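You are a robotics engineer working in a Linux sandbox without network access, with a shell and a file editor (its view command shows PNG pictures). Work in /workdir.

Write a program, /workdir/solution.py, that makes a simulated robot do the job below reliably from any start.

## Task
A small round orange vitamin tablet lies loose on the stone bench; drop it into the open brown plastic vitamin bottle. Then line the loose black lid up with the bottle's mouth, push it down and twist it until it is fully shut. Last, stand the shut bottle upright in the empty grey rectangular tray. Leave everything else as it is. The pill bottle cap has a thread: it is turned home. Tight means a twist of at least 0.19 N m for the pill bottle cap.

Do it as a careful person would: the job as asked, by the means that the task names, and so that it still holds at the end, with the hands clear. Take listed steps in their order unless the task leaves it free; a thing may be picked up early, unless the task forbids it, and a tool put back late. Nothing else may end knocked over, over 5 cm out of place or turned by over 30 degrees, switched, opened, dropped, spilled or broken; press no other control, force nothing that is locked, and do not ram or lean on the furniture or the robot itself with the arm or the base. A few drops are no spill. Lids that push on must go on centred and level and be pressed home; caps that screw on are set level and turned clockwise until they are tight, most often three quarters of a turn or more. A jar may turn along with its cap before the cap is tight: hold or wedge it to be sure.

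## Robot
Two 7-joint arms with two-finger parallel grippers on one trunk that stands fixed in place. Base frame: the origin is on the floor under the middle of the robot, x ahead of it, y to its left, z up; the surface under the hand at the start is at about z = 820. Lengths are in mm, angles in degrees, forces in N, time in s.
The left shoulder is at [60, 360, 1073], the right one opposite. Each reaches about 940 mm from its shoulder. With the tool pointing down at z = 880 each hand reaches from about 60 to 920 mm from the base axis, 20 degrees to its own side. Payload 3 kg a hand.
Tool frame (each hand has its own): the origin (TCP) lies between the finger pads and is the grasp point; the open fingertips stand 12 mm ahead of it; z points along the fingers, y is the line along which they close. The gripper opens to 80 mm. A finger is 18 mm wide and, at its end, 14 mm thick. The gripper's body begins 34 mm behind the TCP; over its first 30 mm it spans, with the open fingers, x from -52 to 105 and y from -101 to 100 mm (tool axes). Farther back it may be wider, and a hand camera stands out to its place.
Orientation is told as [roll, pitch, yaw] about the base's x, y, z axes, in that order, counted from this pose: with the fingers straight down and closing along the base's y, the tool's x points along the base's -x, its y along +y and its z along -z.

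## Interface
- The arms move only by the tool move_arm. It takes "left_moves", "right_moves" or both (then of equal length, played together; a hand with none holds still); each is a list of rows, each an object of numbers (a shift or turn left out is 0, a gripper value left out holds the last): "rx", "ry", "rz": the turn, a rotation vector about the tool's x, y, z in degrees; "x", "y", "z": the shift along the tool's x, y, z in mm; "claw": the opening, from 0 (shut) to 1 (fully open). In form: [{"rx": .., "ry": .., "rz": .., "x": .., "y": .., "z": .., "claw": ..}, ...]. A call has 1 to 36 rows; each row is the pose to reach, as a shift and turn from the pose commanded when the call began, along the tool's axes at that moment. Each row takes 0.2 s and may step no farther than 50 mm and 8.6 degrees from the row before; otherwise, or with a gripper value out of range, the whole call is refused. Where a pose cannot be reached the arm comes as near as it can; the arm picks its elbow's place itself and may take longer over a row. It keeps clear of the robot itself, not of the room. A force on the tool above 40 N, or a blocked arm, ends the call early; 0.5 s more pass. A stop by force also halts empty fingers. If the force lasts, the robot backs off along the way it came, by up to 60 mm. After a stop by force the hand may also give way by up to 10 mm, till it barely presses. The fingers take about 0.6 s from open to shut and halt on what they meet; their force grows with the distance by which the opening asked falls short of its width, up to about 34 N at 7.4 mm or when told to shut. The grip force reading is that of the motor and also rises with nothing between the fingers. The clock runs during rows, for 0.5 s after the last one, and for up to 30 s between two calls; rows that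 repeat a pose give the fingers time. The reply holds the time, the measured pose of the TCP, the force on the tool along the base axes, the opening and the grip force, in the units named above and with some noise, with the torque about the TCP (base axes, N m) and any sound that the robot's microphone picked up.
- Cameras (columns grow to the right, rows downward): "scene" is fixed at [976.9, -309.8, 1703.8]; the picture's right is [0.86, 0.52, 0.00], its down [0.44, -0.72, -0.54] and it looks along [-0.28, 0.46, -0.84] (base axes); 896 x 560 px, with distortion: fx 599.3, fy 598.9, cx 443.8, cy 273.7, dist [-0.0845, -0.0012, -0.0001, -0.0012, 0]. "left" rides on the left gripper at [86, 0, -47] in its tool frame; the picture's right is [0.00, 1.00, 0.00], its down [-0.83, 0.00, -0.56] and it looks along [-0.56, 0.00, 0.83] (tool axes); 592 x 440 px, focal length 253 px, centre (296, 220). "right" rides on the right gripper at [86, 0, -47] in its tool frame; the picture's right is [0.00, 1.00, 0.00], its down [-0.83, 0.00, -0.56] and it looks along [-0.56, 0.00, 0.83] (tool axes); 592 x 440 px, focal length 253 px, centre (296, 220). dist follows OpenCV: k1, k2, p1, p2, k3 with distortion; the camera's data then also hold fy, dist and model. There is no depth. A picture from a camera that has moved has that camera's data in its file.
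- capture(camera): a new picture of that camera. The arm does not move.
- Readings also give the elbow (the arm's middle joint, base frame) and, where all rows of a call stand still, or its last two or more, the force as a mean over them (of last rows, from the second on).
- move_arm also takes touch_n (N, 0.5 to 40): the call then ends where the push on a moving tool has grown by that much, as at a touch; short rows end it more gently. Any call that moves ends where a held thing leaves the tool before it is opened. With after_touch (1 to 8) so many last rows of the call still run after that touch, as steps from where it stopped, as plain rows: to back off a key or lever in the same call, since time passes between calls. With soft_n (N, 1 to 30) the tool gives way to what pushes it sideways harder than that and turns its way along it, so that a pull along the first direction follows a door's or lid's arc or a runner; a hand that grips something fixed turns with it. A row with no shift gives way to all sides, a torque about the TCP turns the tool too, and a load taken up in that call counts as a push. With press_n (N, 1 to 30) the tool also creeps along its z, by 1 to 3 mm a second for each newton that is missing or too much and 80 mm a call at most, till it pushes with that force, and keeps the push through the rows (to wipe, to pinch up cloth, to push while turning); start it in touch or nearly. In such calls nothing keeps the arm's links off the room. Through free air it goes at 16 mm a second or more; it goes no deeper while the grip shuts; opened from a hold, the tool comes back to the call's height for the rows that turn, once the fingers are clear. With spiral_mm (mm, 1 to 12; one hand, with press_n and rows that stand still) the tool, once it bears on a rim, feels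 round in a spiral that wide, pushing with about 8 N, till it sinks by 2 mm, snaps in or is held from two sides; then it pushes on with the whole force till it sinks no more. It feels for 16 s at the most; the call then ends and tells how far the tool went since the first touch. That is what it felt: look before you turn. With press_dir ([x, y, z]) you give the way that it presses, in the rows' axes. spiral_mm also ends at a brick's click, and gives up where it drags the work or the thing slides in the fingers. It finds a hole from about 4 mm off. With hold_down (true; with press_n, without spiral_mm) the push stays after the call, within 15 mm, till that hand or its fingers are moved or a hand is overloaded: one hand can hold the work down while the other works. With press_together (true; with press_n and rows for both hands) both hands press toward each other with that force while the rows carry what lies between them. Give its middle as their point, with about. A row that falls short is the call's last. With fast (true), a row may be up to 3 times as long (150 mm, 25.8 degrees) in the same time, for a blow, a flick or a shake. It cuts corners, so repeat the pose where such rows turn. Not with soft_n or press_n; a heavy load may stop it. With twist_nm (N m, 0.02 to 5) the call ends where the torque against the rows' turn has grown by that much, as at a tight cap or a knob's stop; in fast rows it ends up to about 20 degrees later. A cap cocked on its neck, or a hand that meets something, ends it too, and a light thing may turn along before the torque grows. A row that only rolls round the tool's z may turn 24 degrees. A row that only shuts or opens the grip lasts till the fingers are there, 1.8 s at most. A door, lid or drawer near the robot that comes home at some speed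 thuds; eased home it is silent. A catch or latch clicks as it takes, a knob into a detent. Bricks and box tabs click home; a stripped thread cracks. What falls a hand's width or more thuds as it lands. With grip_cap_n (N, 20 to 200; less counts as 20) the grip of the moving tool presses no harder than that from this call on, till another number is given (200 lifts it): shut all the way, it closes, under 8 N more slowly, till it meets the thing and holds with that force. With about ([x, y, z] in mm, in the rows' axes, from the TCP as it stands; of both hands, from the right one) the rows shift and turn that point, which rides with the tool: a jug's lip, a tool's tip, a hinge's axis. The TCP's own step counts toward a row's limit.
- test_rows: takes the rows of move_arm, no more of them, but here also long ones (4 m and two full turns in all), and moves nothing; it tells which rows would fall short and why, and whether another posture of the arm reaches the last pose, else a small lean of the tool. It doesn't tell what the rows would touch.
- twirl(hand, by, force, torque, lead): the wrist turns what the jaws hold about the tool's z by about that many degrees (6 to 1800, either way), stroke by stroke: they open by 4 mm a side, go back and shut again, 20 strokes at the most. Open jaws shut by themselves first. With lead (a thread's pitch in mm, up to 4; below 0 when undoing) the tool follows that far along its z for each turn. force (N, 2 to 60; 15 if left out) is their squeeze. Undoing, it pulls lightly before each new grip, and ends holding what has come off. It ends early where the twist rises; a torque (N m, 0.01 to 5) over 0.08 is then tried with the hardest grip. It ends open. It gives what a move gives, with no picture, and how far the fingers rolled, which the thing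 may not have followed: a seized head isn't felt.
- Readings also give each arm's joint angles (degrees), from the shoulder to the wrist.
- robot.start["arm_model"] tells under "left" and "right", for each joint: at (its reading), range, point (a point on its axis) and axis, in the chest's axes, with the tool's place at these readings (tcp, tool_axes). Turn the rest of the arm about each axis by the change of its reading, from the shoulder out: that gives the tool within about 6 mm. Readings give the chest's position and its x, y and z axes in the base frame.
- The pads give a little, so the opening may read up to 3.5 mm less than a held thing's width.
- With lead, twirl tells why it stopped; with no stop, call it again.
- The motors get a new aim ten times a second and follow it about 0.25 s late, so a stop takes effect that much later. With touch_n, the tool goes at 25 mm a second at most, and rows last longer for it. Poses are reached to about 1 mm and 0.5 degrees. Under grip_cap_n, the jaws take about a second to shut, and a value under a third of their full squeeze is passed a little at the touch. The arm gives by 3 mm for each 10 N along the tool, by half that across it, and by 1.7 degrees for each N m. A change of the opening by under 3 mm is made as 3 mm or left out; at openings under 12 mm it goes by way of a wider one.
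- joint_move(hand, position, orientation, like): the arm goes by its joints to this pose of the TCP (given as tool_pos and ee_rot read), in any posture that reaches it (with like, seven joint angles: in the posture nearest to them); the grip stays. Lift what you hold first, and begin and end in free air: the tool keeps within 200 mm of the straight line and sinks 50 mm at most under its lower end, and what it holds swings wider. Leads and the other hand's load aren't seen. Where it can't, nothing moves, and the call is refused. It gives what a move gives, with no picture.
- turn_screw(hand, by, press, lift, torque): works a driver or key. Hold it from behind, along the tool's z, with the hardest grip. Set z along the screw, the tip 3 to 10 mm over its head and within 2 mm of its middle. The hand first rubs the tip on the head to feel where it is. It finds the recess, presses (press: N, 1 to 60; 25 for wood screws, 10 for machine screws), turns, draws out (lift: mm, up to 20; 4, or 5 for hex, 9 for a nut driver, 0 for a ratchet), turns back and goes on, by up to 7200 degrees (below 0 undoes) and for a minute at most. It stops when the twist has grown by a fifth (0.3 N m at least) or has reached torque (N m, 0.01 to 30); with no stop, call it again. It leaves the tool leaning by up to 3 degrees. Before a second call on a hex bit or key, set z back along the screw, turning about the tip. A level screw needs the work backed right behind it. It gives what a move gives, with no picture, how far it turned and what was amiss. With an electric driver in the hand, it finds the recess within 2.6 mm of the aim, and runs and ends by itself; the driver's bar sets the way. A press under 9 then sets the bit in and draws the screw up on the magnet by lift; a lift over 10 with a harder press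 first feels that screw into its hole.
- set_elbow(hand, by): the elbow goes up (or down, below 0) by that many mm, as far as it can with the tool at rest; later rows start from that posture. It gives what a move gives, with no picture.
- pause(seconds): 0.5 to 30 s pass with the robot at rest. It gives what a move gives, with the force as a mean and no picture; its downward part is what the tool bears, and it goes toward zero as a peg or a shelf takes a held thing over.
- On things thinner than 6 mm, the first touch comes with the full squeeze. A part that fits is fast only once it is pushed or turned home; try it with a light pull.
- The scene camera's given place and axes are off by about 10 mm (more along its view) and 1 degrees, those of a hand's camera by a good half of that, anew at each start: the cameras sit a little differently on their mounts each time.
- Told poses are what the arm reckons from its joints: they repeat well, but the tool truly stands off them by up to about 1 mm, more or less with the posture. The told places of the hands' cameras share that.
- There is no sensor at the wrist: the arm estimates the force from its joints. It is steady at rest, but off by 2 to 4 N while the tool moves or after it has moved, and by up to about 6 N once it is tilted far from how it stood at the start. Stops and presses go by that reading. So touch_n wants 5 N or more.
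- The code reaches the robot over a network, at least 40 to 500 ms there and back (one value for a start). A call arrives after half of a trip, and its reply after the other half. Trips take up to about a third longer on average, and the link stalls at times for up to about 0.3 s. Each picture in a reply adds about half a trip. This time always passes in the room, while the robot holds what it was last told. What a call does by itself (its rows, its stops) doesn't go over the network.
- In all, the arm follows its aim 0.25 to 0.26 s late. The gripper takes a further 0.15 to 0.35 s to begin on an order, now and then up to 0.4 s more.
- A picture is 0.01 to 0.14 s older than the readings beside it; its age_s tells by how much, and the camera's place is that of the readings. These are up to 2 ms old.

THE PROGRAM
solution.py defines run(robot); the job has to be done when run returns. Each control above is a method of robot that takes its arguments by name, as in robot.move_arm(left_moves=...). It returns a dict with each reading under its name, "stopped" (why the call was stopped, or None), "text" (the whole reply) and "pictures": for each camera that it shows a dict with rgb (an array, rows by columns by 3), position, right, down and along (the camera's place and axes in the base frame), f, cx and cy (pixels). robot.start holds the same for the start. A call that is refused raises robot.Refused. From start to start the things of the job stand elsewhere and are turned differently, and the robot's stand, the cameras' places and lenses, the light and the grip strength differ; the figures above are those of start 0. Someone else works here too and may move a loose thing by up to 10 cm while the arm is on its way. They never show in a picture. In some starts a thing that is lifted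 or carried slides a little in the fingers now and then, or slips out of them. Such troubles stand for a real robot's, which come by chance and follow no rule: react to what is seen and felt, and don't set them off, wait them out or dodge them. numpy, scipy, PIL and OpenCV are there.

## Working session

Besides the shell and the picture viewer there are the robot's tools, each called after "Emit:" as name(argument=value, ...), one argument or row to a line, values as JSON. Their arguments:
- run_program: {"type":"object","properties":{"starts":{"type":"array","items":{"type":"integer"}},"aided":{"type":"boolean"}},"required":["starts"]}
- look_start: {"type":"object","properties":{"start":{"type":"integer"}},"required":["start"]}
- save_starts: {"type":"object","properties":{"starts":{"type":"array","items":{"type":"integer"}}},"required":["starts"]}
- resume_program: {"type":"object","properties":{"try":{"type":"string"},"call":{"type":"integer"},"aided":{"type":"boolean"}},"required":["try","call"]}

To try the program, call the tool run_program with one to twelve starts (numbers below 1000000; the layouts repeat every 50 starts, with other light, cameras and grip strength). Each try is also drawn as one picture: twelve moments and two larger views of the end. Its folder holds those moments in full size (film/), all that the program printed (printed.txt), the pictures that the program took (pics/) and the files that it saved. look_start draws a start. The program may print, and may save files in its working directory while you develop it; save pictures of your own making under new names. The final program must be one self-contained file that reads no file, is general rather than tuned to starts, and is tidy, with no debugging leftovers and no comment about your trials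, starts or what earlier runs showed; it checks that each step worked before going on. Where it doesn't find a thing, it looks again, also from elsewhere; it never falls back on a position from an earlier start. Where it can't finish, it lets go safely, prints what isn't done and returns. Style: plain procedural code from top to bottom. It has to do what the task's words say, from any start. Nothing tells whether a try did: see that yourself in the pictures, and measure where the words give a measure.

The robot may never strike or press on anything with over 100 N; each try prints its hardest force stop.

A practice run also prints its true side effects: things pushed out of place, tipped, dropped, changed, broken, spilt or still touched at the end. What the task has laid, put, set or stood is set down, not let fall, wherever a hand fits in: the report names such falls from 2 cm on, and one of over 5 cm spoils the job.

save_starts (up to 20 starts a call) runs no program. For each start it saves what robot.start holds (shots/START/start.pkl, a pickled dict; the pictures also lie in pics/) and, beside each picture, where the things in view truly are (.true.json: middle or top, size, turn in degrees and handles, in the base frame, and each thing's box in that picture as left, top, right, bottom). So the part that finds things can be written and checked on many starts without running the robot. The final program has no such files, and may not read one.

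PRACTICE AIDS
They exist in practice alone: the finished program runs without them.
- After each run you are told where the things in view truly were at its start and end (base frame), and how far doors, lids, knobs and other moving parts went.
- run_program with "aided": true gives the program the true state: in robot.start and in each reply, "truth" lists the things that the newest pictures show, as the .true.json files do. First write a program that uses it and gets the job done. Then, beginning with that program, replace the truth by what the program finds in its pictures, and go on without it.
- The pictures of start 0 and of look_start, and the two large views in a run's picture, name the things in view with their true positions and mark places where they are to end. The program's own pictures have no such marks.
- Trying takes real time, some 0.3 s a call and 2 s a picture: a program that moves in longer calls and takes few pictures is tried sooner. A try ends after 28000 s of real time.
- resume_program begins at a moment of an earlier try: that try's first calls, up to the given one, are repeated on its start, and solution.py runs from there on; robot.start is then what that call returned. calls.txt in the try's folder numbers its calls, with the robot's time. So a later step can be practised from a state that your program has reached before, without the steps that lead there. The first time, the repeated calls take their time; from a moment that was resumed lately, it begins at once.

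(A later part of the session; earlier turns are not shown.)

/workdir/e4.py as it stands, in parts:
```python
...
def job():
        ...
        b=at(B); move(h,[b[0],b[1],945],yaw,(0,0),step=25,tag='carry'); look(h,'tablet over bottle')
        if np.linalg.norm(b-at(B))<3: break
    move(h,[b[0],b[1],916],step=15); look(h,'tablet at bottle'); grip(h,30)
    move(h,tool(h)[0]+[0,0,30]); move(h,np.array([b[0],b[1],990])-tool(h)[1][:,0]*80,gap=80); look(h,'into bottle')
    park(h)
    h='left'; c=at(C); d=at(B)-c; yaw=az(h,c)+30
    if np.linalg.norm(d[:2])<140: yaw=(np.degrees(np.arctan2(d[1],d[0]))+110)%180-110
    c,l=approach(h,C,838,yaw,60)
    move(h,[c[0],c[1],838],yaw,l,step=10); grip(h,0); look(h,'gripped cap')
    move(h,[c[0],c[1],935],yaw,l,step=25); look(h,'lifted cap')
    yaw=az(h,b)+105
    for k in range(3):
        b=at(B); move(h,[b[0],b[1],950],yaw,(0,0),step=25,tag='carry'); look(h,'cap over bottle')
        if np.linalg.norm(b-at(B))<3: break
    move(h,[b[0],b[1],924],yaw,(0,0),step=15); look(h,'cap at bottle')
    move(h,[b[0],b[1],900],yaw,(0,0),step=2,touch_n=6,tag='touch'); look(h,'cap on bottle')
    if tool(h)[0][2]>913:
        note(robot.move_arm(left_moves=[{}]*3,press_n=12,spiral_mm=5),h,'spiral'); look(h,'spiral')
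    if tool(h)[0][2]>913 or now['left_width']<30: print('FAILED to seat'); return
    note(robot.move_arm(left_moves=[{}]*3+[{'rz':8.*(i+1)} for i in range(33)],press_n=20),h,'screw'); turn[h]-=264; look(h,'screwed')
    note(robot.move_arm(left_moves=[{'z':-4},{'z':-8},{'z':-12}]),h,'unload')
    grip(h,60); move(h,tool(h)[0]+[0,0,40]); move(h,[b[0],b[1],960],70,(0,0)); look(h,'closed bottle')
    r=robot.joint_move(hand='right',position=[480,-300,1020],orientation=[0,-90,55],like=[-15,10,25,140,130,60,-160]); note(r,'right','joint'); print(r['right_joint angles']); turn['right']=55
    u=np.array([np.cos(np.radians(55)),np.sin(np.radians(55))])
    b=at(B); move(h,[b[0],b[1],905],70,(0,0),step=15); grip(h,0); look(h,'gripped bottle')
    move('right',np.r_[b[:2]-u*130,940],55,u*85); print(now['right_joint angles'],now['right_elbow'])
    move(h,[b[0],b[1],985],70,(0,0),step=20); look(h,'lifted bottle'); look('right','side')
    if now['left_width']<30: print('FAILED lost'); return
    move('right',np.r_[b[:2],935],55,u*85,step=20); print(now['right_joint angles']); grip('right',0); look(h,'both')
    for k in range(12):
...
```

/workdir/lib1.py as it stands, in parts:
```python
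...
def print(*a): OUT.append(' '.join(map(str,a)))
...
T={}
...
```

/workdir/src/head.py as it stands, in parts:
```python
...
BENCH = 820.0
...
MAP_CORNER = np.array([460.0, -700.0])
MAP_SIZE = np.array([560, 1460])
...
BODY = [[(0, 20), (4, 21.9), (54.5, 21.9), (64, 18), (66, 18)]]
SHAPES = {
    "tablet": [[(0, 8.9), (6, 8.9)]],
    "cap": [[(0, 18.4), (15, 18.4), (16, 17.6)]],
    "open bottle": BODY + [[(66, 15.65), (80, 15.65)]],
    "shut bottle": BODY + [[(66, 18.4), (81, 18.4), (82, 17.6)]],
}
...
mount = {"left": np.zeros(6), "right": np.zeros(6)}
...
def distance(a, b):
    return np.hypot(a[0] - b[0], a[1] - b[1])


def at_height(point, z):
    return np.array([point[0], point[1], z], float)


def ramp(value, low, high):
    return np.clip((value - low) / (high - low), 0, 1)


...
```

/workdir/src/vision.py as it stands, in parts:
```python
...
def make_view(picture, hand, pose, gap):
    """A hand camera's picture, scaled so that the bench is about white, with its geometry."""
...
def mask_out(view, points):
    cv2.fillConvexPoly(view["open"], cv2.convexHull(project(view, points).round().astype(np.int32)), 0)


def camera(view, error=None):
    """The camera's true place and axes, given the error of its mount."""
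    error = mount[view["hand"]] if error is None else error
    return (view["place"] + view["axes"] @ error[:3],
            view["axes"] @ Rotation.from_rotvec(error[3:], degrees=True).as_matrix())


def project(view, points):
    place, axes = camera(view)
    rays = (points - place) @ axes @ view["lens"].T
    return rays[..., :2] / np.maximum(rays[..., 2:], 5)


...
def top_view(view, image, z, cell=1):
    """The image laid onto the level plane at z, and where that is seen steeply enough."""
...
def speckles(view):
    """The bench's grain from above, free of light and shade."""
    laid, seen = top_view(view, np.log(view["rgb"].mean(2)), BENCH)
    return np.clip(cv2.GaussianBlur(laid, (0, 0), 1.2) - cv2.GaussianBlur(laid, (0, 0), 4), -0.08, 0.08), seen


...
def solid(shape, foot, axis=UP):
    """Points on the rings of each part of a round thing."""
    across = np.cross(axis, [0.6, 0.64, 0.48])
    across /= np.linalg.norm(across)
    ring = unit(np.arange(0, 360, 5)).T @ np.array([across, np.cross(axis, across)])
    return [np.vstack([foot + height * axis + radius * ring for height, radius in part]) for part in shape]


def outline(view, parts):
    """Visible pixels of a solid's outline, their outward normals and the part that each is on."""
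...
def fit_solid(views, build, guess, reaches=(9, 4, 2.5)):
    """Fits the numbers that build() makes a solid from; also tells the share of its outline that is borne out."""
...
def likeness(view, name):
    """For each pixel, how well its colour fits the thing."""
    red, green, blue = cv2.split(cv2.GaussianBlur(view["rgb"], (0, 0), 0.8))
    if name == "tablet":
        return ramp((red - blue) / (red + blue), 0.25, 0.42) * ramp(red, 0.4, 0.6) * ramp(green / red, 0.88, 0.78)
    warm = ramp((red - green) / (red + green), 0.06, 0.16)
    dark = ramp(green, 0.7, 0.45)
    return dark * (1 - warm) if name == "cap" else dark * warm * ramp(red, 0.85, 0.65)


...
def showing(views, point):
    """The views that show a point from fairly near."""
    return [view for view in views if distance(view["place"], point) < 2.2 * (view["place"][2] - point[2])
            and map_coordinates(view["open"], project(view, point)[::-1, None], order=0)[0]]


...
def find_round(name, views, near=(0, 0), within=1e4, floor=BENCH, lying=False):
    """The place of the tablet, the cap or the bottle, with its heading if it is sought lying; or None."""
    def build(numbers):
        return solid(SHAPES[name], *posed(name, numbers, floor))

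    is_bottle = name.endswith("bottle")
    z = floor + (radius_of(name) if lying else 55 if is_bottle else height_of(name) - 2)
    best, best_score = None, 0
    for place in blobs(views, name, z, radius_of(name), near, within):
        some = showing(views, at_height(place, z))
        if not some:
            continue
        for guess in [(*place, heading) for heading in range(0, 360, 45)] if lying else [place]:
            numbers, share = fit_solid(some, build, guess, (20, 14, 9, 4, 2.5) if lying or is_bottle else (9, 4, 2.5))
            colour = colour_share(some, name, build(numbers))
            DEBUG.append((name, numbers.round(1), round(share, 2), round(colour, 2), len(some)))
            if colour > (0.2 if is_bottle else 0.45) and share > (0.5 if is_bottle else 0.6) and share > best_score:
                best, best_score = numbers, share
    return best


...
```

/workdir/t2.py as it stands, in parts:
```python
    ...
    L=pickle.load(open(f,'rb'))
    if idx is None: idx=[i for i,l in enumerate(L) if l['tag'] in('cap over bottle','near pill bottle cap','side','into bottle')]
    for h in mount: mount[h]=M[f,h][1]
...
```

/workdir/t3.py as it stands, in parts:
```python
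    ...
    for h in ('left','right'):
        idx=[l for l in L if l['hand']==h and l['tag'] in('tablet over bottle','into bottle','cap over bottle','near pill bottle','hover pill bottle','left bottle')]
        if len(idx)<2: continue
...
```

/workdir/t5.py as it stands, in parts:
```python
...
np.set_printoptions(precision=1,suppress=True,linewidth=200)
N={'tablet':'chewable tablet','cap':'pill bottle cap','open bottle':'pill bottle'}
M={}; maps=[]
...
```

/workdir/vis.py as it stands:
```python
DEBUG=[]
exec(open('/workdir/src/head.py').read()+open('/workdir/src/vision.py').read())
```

View /workdir/v/a.png

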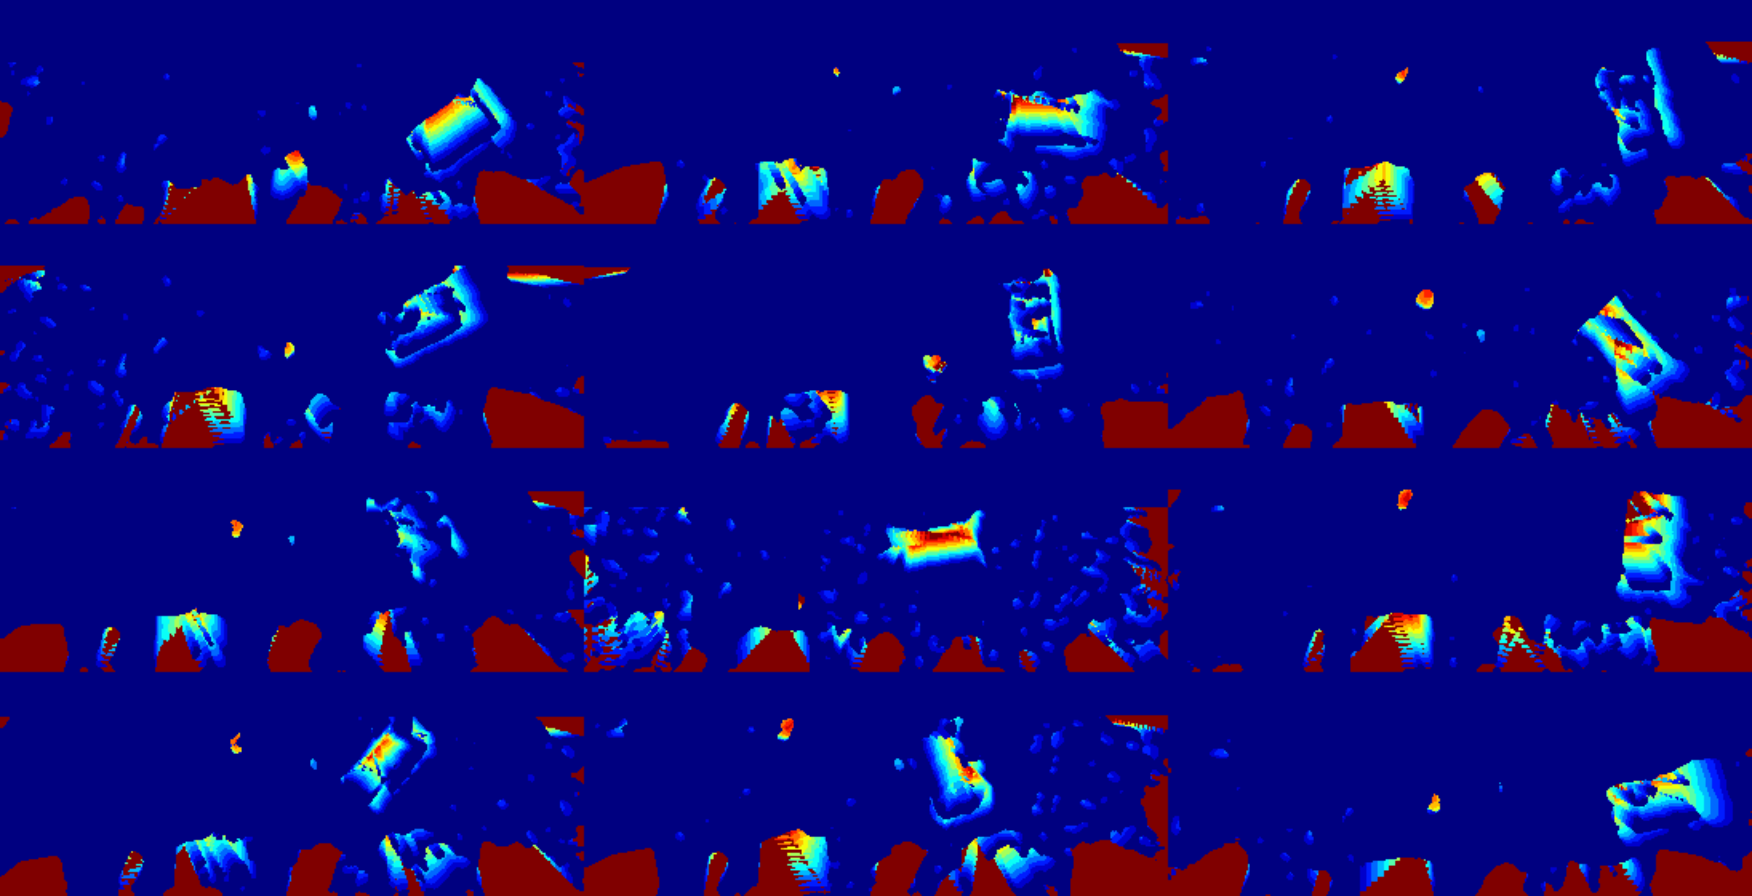

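```bash
cd /workdir && cat > t6.py <<'E'
import sys,glob,pickle,time
from vis import *
np.set_printoptions(precision=2,suppress=True,linewidth=200)
M=pickle.load(open('mounts.pkl','rb'))
def height_map(views):
    grains = [speckles(view) for view in views]
    W=(25,25)
    power = [cv2.blur(grain * grain, W) + 1e-6 for grain, _ in grains]
    plain=[]
    for view in views:
        g=np.log(top_view(view,view["rgb"][...,2],BENCH)[0])
        g=cv2.GaussianBlur(g,(0,0),3)
        plain.append((cv2.morphologyEx(g,cv2.MORPH_GRADIENT,np.ones((13,13)))<.5)&(g>-1))
    bare = [np.zeros(MAP_SIZE, bool) for _ in views]
    for a, b in itertools.combinations(range(len(views)), 2):
        if np.linalg.norm(views[a]["place"] - views[b]["place"]) > 80:
            alike = cv2.blur(grains[a][0] * grains[b][0], W) > 0.62 * np.sqrt(power[a] * power[b])
            alike &= grains[a][1] & grains[b][1] & plain[a] & plain[b]
            bare[a] |= alike
            bare[b] |= alike
    bare = [(cv2.blur(cells.astype(np.float32), (29, 29))[::4, ::4] > 0.8).astype(np.uint8) for cells in bare]
    filled = np.ones(bare[0].shape, bool)
    heights = np.zeros(bare[0].shape)
    for height in range(0, 130, 10):
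        for view, cells in zip(views, bare):
            place = camera(view)[0]
            scale = (place[2] - BENCH) / (place[2] - BENCH - height)
            i, j = (place[:2] - MAP_CORNER) / 4 * (1 - scale)
            filled &= cv2.warpAffine(cells, np.array([[scale, 0, j], [0, scale, i]]), cells.shape[::-1],
                                     flags=cv2.INTER_NEAREST | cv2.WARP_INVERSE_MAP) == 0
        heights[filled] = height + 10
    share = (heights == 0).mean(1)
    front = np.argmax(share > 0.5 * share.max())
    heights[:front + 4] = 0
    return heights, MAP_CORNER[0] + 4 * front
maps=[]
for f in sorted(glob.glob('runs/00[67]*/log.pkl')):
    L=pickle.load(open(f,'rb'))
    for h in mount: mount[h]=M[f,h]
    V=[make_view(l,l['hand'],l['tool'],l['width']) for l in L if l['tag'] in('start','survey')]
    H,front=height_map(V); maps.append(H)
    cols=[]
    for l in L:
        if l['tag'] in('start','survey','hover chewable tablet','near chewable tablet','lifted tablet') and 'chewable tablet' in l['truth']:
            v=make_view(l,l['hand'],l['tool'],l['width']); p=np.array(l['truth']['chewable tablet']['centre'],float)+[0,0,3]
            if showing([v],p) or l['tag']=='lifted tablet':
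                u=project(v,p).round().astype(int); r,g,b=v['rgb'][u[1]-1:u[1]+2,u[0]-1:u[0]+2].mean((0,1)); cols.append([r,g/r,(r-b)/(r+b)])
    cols=np.array(cols); print(f[5:16],front,cols.min(0),np.median(cols,0),cols.max(0))
im=np.vstack([np.hstack(maps[k:k+3]) for k in range(0,12,3)])
cv2.imwrite('v/a.png',cv2.resize(cv2.applyColorMap((im*255/130).astype(np.uint8),cv2.COLORMAP_JET),None,fx=1.3,fy=1.3))
E
python3 t6.py
```

```text
006_start0/ 616.0 [0.51 0.59 0.37] [1.1  0.64 0.47] [1.57 0.73 0.51]
006_start1/ 560.0 [0.54 0.59 0.4 ] [1.19 0.64 0.48] [1.28 0.74 0.5 ]
006_start2/ 564.0 [0.41 0.58 0.39] [1.01 0.63 0.46] [1.12 0.73 0.52]
007_start10 560.0 [0.45 0.6  0.39] [1.15 0.64 0.44] [1.19 0.77 0.51]
007_start11 564.0 [0.5  0.58 0.35] [1.14 0.65 0.46] [1.52 0.74 0.53]
007_start12 616.0 [0.49 0.56 0.38] [1.09 0.67 0.48] [1.21 0.79 0.5 ]
007_start13 568.0 [0.37 0.56 0.43] [0.92 0.61 0.47] [1.17 0.7  0.53]
007_start3/ 612.0 [0.42 0.57 0.26] [0.91 0.62 0.46] [1.14 0.82 0.54]
007_start4/ 564.0 [0.47 0.58 0.25] [1.2  0.71 0.42] [1.42 0.78 0.53]
007_start5/ 568.0 [0.43 0.59 0.34] [1.22 0.64 0.45] [1.3  0.73 0.51]
007_start6/ 560.0 [0.43 0.56 0.38] [1.01 0.65 0.47] [1.1  0.77 0.57]
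007_start8/ 616.0 [0.38 0.56 0.41] [1.06 0.64 0.47] [1.17 0.71 0.55]
007_start9/ 564.0 [0.42 0.57 0.42] [1.13 0.64 0.45] [1.23 0.71 0.54]
```

View /workdir/v/a.png

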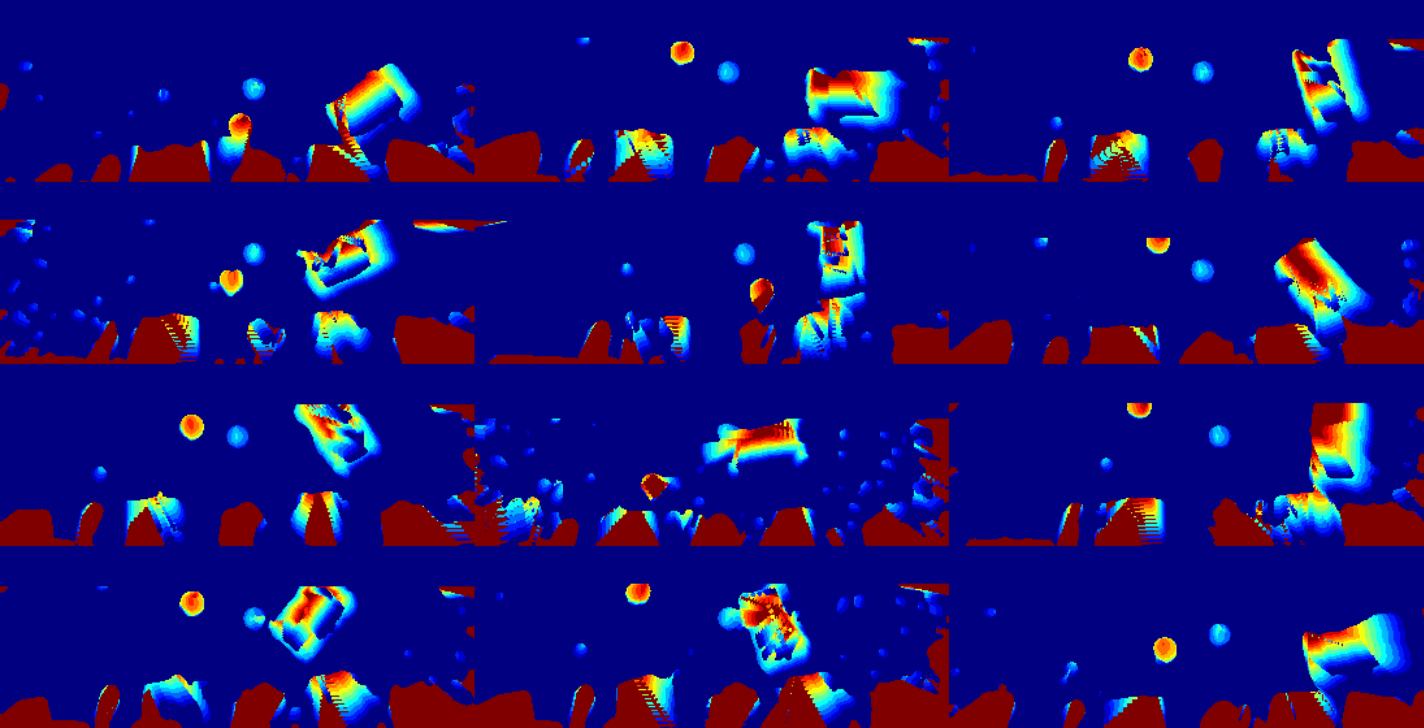

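```bash
cd /workdir && python3 - <<'E'
s=open('src/vision.py').read()
a=s.index('    grains = [speckles(view) for view in views]\n    power'); b=s.index('    filled = np.ones')
s=s[:a]+'''    grains, plain = [], []
    for view in views:
        grain, seen = speckles(view)
        shade = cv2.GaussianBlur(np.log(top_view(view, view["rgb"][..., 2], BENCH)[0]), (0, 0), 3)
        grains.append(grain)
        plain.append(seen & (shade > -1) & (cv2.morphologyEx(shade, cv2.MORPH_GRADIENT, np.ones((13, 13))) < 0.5))
    power = [cv2.blur(grain * grain, (25, 25)) + 1e-6 for grain in grains]
    bare = [np.zeros(MAP_SIZE, bool) for _ in views]
    for a, b in itertools.combinations(range(len(views)), 2):
        if np.linalg.norm(views[a]["place"] - views[b]["place"]) > 80:
            alike = cv2.blur(grains[a] * grains[b], (25, 25)) > 0.62 * np.sqrt(power[a] * power[b])
            bare[a] |= alike & plain[a] & plain[b]
            bare[b] |= alike & plain[a] & plain[b]
    bare = [(cv2.blur(cells.astype(np.float32), (29, 29))[::4, ::4] > 0.8).astype(np.uint8) for cells in bare]
'''+s[b:]
s=s.replace("ramp((red - blue) / (red + blue), 0.25, 0.42) * ramp(red, 0.4, 0.6) * ramp(green / red, 0.88, 0.78)","ramp((red - blue) / (red + blue), 0.2, 0.36) * ramp(red, 0.28, 0.48) * ramp(green / red, 0.9, 0.8)")
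s=s.replace('colour > (0.2 if is_bottle else 0.45)','colour > (0.15 if is_bottle else 0.35)')
open('src/vision.py','w').write(s)
E
cat > t7.py <<'E'
import sys,glob,pickle,time
from vis import *
np.set_printoptions(precision=1,suppress=True,linewidth=200)
M=pickle.load(open('mounts.pkl','rb'))
N={'tablet':'chewable tablet','cap':'pill bottle cap','open bottle':'pill bottle','shut bottle':'pill bottle'}
W={'tablet':('hover chewable tablet','near chewable tablet'),'cap':('hover pill bottle cap','near pill bottle cap'),'open bottle':('hover pill bottle','near pill bottle','tablet over bottle','into bottle','cap over bottle'),'shut bottle':('closed bottle','end')}
for f in sorted(glob.glob('runs/00[67]*/log.pkl')):
    L=pickle.load(open(f,'rb'))
    for h in mount: mount[h]=M[f,h]
    s=f[9:16]
    for n in N:
        s+=' | '
        for l in L:
            if l['tag'] in W[n]:
                v=make_view(l,l['hand'],l['tool'],l['width']); c=np.array(l['truth'][N[n]]['centre'][:2]); DEBUG.clear()
                p=find_round(n,[v],floor=824 if l['tag']=='end' else 820)
                s+=f"{None if p is None else p-c}{[(float(d[2]),float(d[3])) for d in DEBUG if distance(d[1],c)<4][:1]}".replace(' ','')+' '
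    print(s)
print()
for f in sorted(glob.glob('runs/00[67]*/log.pkl')):
    L=pickle.load(open(f,'rb'))
    for h in mount: mount[h]=M[f,h]
    s=f[9:16]; b=None
    for l in L:
        if l['tag'] in('gripped cap','lifted cap','cap over bottle','cap at bottle','cap on bottle','spiral') and l['width']>30:
            v=make_view(l,l['hand'],l['tool'],l['width']); p,R=l['tool']
            if l['tag']=='gripped cap': zz=(p[2]-820)/-R[2,2]; s+=f' z0 {zz:.1f}'
            x,sh=fit_solid([v],lambda q:solid(SHAPES['cap'],p+R@q,-R[:,2]),[0,0,zz])
            s+=f' {x}{sh:.2f}'
            if l['tag']=='cap over bottle':
                mask_out(v,solid([[(-2,20),(16,20)]],p+R@x,-R[:,2])[0]); b=find_round('open bottle',[v]); xx=x
            if l['tag']=='cap on bottle' and b is not None: s+=f' ON z={p[2]:.0f} off {R.T@(at_height(p+R@xx-at_height(b,0),0))}'
    print(s)
E
python3 t7.py
```

```text
start0/ | [1.-0.1][(0.84,0.79)] [1.20.2][(0.68,0.82)]  | [0.4-0.2][(0.99,1.0)] [0.6-0.1][(0.97,0.99)]  | [0.2-0.2][(0.77,0.54)] [0.7-0.4][(0.76,0.56)] [0.30.5][(0.77,0.57)] [0.40.1][(1.0,0.43)] [0.1-0.4][(0.72,0.52)]  | [0.31.6][(0.71,0.18)] None[(0.65,0.13)] 
start1/ | [0.10.2][(0.85,0.77)] [0.70.4][(0.61,0.78)]  | [-0.21.2][(0.98,1.0)] [-0.11.4][(0.96,1.0)]  | [-0.50.2][(0.79,0.66)] [0.0.2][(1.0,0.53)] [-0.20.5][(0.66,0.62)]  | 
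start2/ | [-0.5-0.2][(0.79,0.76)] None[(0.58,0.78)]  | [-0.2-0.1][(1.0,1.0)] [-0.4-0.][(0.97,0.99)]  | [0.10.5][(0.85,0.66)] [-0.10.5][(1.0,0.59)] [-1.-0.7][(0.78,0.64)]  | [0.12.][(0.59,0.2)] [-0.0.5][(0.62,0.15)] 
start10 | [0.60.][(0.8,0.76)] [0.60.4][(0.61,0.79)]  | [-0.51.1][(0.99,1.0)] [-0.21.3][(0.96,1.0)]  | [-0.50.9][(0.53,0.53)] None[] None[] [-0.30.1][(1.0,0.63)] [-0.60.6][(0.73,0.56)]  | [0.92.9][(0.58,0.24)] [0.90.7][(0.62,0.16)] 
start11 | [0.70.3][(0.86,0.81)] [1.0.4][(0.62,0.8)]  | [1.10.3][(0.97,1.0)] [0.80.6][(0.88,1.0)]  | [0.40.6][(0.64,0.68)] [1.50.5][(0.78,0.74)] [0.6-0.][(0.77,0.7)] [0.5-0.1][(1.0,0.57)] [0.50.2][(0.69,0.5)]  | None[(0.53,0.14)] [3.0.1][(0.6,0.17)] 
start12 | [0.2-0.1][(0.95,0.8)] [0.-0.1][(0.65,0.81)]  | [-0.4-0.6][(1.0,0.99)] [0.20.4][(0.88,0.99)]  | [0.1-0.1][(0.82,0.71)] [0.2-0.4][(1.0,0.64)] [-0.30.][(0.8,0.74)]  | None[] [2.2-0.][(0.63,0.21)] 
start13 | [-0.10.][(0.83,0.81)] [0.40.5][(0.61,0.82)]  | [1.0.5][(1.0,1.0)] [1.50.7][(0.88,1.0)]  | [-0.40.2][(0.83,0.67)] [-0.10.2][(1.0,0.59)] [0.40.8][(0.81,0.67)]  | [0.82.8][(0.61,0.23)] None[(0.64,0.14)] 
start3/ | [0.20.6][(0.85,0.81)] [0.70.4][(0.61,0.8)]  | [-1.41.6][(0.82,0.98)] [-1.21.6][(0.92,0.97)]  | [-0.60.5][(0.66,0.61)] None[] [-0.10.5][(0.7,0.6)] [-0.30.2][(1.0,0.57)] [-1.50.1][(0.6,0.49)]  | None[(0.58,0.14)] 
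start4/ | [-0.10.5][(0.92,0.82)] [0.40.7][(0.64,0.79)]  | [-0.60.8][(0.98,1.0)] [-0.11.1][(0.97,1.0)]  | None[] [-0.0.6][(1.0,0.62)] [-0.20.4][(0.62,0.63)]  | 
start5/ | [0.71.3][(0.88,0.77)] [1.61.1][(0.65,0.8)]  | [0.70.7][(0.99,1.0)] [0.70.7][(0.97,1.0)]  | None[] [0.21.1][(0.99,0.55)] None[]  | 
start6/ | [0.40.7][(0.98,0.85)] [1.0.6][(0.64,0.83)]  | [-0.20.][(0.97,1.0)] [-0.0.2][(0.93,1.0)]  | None[] [0.10.7][(1.0,0.63)] [-0.1-0.2][(0.77,0.68)]  | [0.51.7][(0.59,0.26)] 
start8/ | [-0.60.3][(0.95,0.84)] [0.60.2][(0.6,0.82)]  | [0.0.3][(0.99,1.0)] [0.10.8][(0.95,0.99)]  | [-0.50.1][(0.77,0.64)] [-0.40.3][(0.89,0.73)] [0.20.6][(0.75,0.62)] [-0.10.6][(1.0,0.52)] [-0.10.3][(0.69,0.53)]  | 
start9/ | [0.50.3][(0.92,0.83)] [0.90.3][(0.65,0.81)]  | [1.11.2][(1.0,1.0)] [1.20.9][(0.95,1.0)]  | [-0.4-0.][(0.68,0.68)] [-0.20.5][(0.74,0.76)] [0.1-0.2][(0.74,0.7)] [0.40.][(1.0,0.54)] [0.60.4][(0.66,0.49)]  | None[(0.64,0.14)] None[(0.7,0.15)] 

start0/ z0 17.7 [-0.4 -0.3 17.5]0.97 [-0.8  0.  17. ]0.95 [-0.7 -0.3 18.6]0.83 [ 2.9  0.5 15.9]0.65 [10.1  0.5 12.2]0.73 ON z=908 off [-1.2 -0.4  0. ]
start1/ z0 18.4 [ 0.6  0.3 18.2]0.91 [-0.   0.5 18. ]1.00 [ 1.8  0.2 17.3]0.79 [ 0.8  0.1 17.9]0.61 [ 0.9  0.5 17.9]0.56 ON z=918 off [ 2.8 -0.9 -0. ]
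start2/ z0 17.5 [ 0.3  0.5 17.7]0.94 [-0.2  0.2 17.3]0.96 [ 0.3  0.5 18.1]1.00 [ 5.1  0.2 15.4]0.66 [ 0.6  0.5 17.6]0.48 ON z=908 off [-0.5 -0.4 -0. ]
start10 z0 17.4 [ 0.6  0.4 17.1]0.98 [ 0.3  0.5 16.6]0.95 [ 0.2  0.2 17.2]0.91 [ 5.   0.2 14.9]0.69 [ 0.5  0.4 17.2]0.61 ON z=918 off [ 0.6 -0.8  0. ] [13.3  0.6 10.4]0.67
start11 z0 18.0 [-0.5  0.4 17. ]0.94 [-0.9  0.5 17.2]0.95 [-0.6  0.8 16.9]0.95 [ 6.4  0.8 13.8]0.56 [-0.9  0.7 17.1]0.55 ON z=918 off [ 0.   1.1 -0. ] [10.9  0.9 12.3]0.73
start12 z0 18.0 [ 0.4  0.2 17.4]0.95 [ 0.8 -0.  16.8]0.95 [ 0.7  0.2 17. ]0.97 [ 5.6 -0.  14.4]0.64 [ 9.4  0.4 13.4]0.52 ON z=908 off [1.2 0.  0. ]
start13 z0 17.6 [-0.8  0.3 17.1]0.92 [-1.3  0.6 17. ]0.94 [-0.9  0.3 17.4]0.89 [ 2.3  0.3 15.6]0.77 [10.4  0.5 11.9]0.70 ON z=908 off [0.2 0.3 0. ]
start3/ z0 17.4 [ 0.6  0.8 18.1]1.00 [ 0.4  1.  17.7]1.00 [ 0.2  0.5 17.9]0.94 [ 5.8  1.3 15.7]0.64 [ 1.3  0.7 17.5]0.50 ON z=908 off [-0.3 -1.  -0. ]
start4/ z0 17.9 [ 0.3 -0.1 18. ]0.92 [ 0.2  0.  18.1]1.00 [-0.1  0.6 18.1]0.82 [ 3.2  0.2 17.1]0.71 [ 0.6  0.5 17.9]0.61 ON z=918 off [0.2 0.2 0. ] [ 0.8  0.  17.6]0.58
start5/ z0 17.8 [-0.9  0.1 17. ]0.89
start6/ z0 18.0 [ 0.2 -0.1 17.7]0.97 [ 0.1 -0.2 17.5]0.98 [ 0.9  0.2 18.1]0.94 [ 3.7 -0.2 16.7]0.71 [ 9.3 -0.  14.2]0.64 ON z=908 off [-0.2 -0.   0. ]
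start8/ z0 17.9 [ 1.   0.4 17.1]0.92 [ 1.3  0.8 17.4]1.00 [ 1.2  0.6 17.1]0.85 [ 6.4  0.8 14.6]0.67 [ 1.   1.  17.2]0.59 ON z=917 off [ 1.  -0.4 -0. ] [ 1.4  0.5 16.9]0.57
start9/ z0 18.2 [-1.   0.2 17.3]0.92 [-1.3  0.4 17.2]0.95 [-0.7  0.8 17.5]0.83 [ 4.  -0.1 14.2]0.71 [-1.2  0.2 17.2]0.55 ON z=918 off [0.8 0.8 0. ] [10.7  1.1 11.4]0.69
```

```bash
cd /workdir && cat > t8.py <<'E'
import sys,glob,pickle,time
from vis import *
np.set_printoptions(precision=2,suppress=True,linewidth=200)
M=pickle.load(open('mounts.pkl','rb'))
ims=[]
for f in ['runs/007_start4/log.pkl','runs/007_start12/log.pkl','runs/006_start1/log.pkl']:
    L=pickle.load(open(f,'rb'))
    for h in mount: mount[h]=M[f,h]
    row=[]
    for l in L:
        if l['tag'] in('lifted cap','cap over bottle','cap on bottle'):
            v=make_view(l,l['hand'],l['tool'],l['width']); p,R=l['tool']
            build=lambda q:solid(SHAPES['cap'],p+R@q,-R[:,2])
            if l['tag']!='cap on bottle': x,sh=fit_solid([v],build,[0,0,17.8])
            S=4; o=project(v,p+R@[0,0,16]).round().astype(int)-[72,75]
            im=cv2.resize((255*(l['rgb'][o[1]:o[1]+140,o[0]:o[0]+144,::-1]/255)**.6).astype(np.uint8),None,fx=S,fy=S,interpolation=cv2.INTER_CUBIC)
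            for q in outline(v,build(x))[0]: cv2.circle(im,tuple(np.round((q[:2]-o+.5)*S-.5).astype(int)),1,(0,255,0),-1)
            row.append(im)
    ims.append(np.hstack(row))
cv2.imwrite('v/a.png',np.vstack(ims))
for f in sorted(glob.glob('runs/00[67]*/log.pkl')):
    L=pickle.load(open(f,'rb'))
    for h in mount: mount[h]=M[f,h]
    s=f[9:16]
    for n,tags,sh,g in(('pill bottle cap',('hover pill bottle cap','near pill bottle cap'),lambda q:[[(0,q[2]),(q[3]-1,q[2]),(q[3],q[4])]],[18.4,16,17.6]),('chewable tablet',('hover chewable tablet','near chewable tablet'),lambda q:[[(0,q[4]),(1,q[2]),(q[3]-1,q[2]),(q[3],q[4])]],[9,6,8.5]),('pill bottle',('closed bottle',),lambda q:BODY+[[(q[3]-16,q[2]),(q[3]-1,q[2]),(q[3],q[2]-.8)]],[18.4,82])):
        I=[l for l in L if l['tag'] in tags]
        if not I: continue
        V=[make_view(l,l['hand'],l['tool'],l['width']) for l in I]; c=I[-1]['truth'][n]['centre'][:2]
        x,share=fit_solid(V,lambda q:solid(sh(q),at_height(q,820)),[*c,*g]); x[:2]-=c
        s+=f' | {x} {share:.2f}'
    print(s)
E
python3 t8.py
```

```text
start0/ | [ 0.73 -0.13 18.66 15.41 18.19] 1.00 | [ 0.78 -0.02  9.05  5.69  8.08] 0.97 | [ 1.95  5.63 20.02 75.74] 0.63
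start1/ | [-0.02  1.33 18.59 15.56 18.12] 0.97 | [0.32 0.38 9.12 5.03 8.52] 1.00
start2/ | [ 0.07 -0.04 18.7  15.28 17.88] 0.98 | [0.39 0.08 9.14 3.89 8.93] 0.99 | [-0.62 -0.01 18.73 83.65] 0.83
start10 | [-0.18  1.21 18.57 15.54 18.04] 0.98 | [0.36 0.22 9.16 5.03 8.21] 1.00 | [-0.11  0.64 18.74 83.95] 0.79
start11 | [ 1.32  0.41 18.93 15.19 18.56] 0.98 | [0.75 0.35 9.1  4.89 8.6 ] 1.00 | [-0.61 -0.54 18.69 84.83] 0.77
start12 | [ 0.32  0.21 18.71 15.84 18.05] 0.83 | [ 0.46 -0.21  9.28  3.86  9.07] 0.99 | [-0.39  1.03 19.05 82.77] 0.77
start13 | [ 1.37  0.65 18.6  15.87 18.04] 0.98 | [0.01 0.36 9.07 5.33 8.44] 0.97 | [-0.21  0.41 18.73 84.23] 0.85
start3/ | [-1.11  1.63 18.44 15.55 17.83] 0.87 | [0.26 0.43 9.07 5.15 8.46] 0.98 | [-0.87 -0.08 18.53 83.92] 0.66
start4/ | [-0.25  1.01 18.41 15.84 17.89] 0.95 | [0.56 0.71 9.16 4.32 8.84] 1.00
start5/ | [ 0.86  0.66 18.64 15.36 18.22] 0.98 | [0.76 1.22 9.01 6.02 8.08] 1.00
start6/ | [ 0.12  0.09 18.64 15.57 18.08] 0.98 | [0.56 0.61 9.05 5.36 8.43] 0.99 | [-0.38 -0.27 18.68 83.76] 0.82
start8/ | [ 0.24  0.62 18.7  15.65 18.12] 0.99 | [-0.09  0.19  8.94  5.96  8.19] 1.00
start9/ | [ 1.28  0.95 18.68 15.41 18.35] 0.97 | [0.71 0.37 9.23 5.01 8.63] 0.99 | [ 0.23  1.62 18.91 82.91] 0.67
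```

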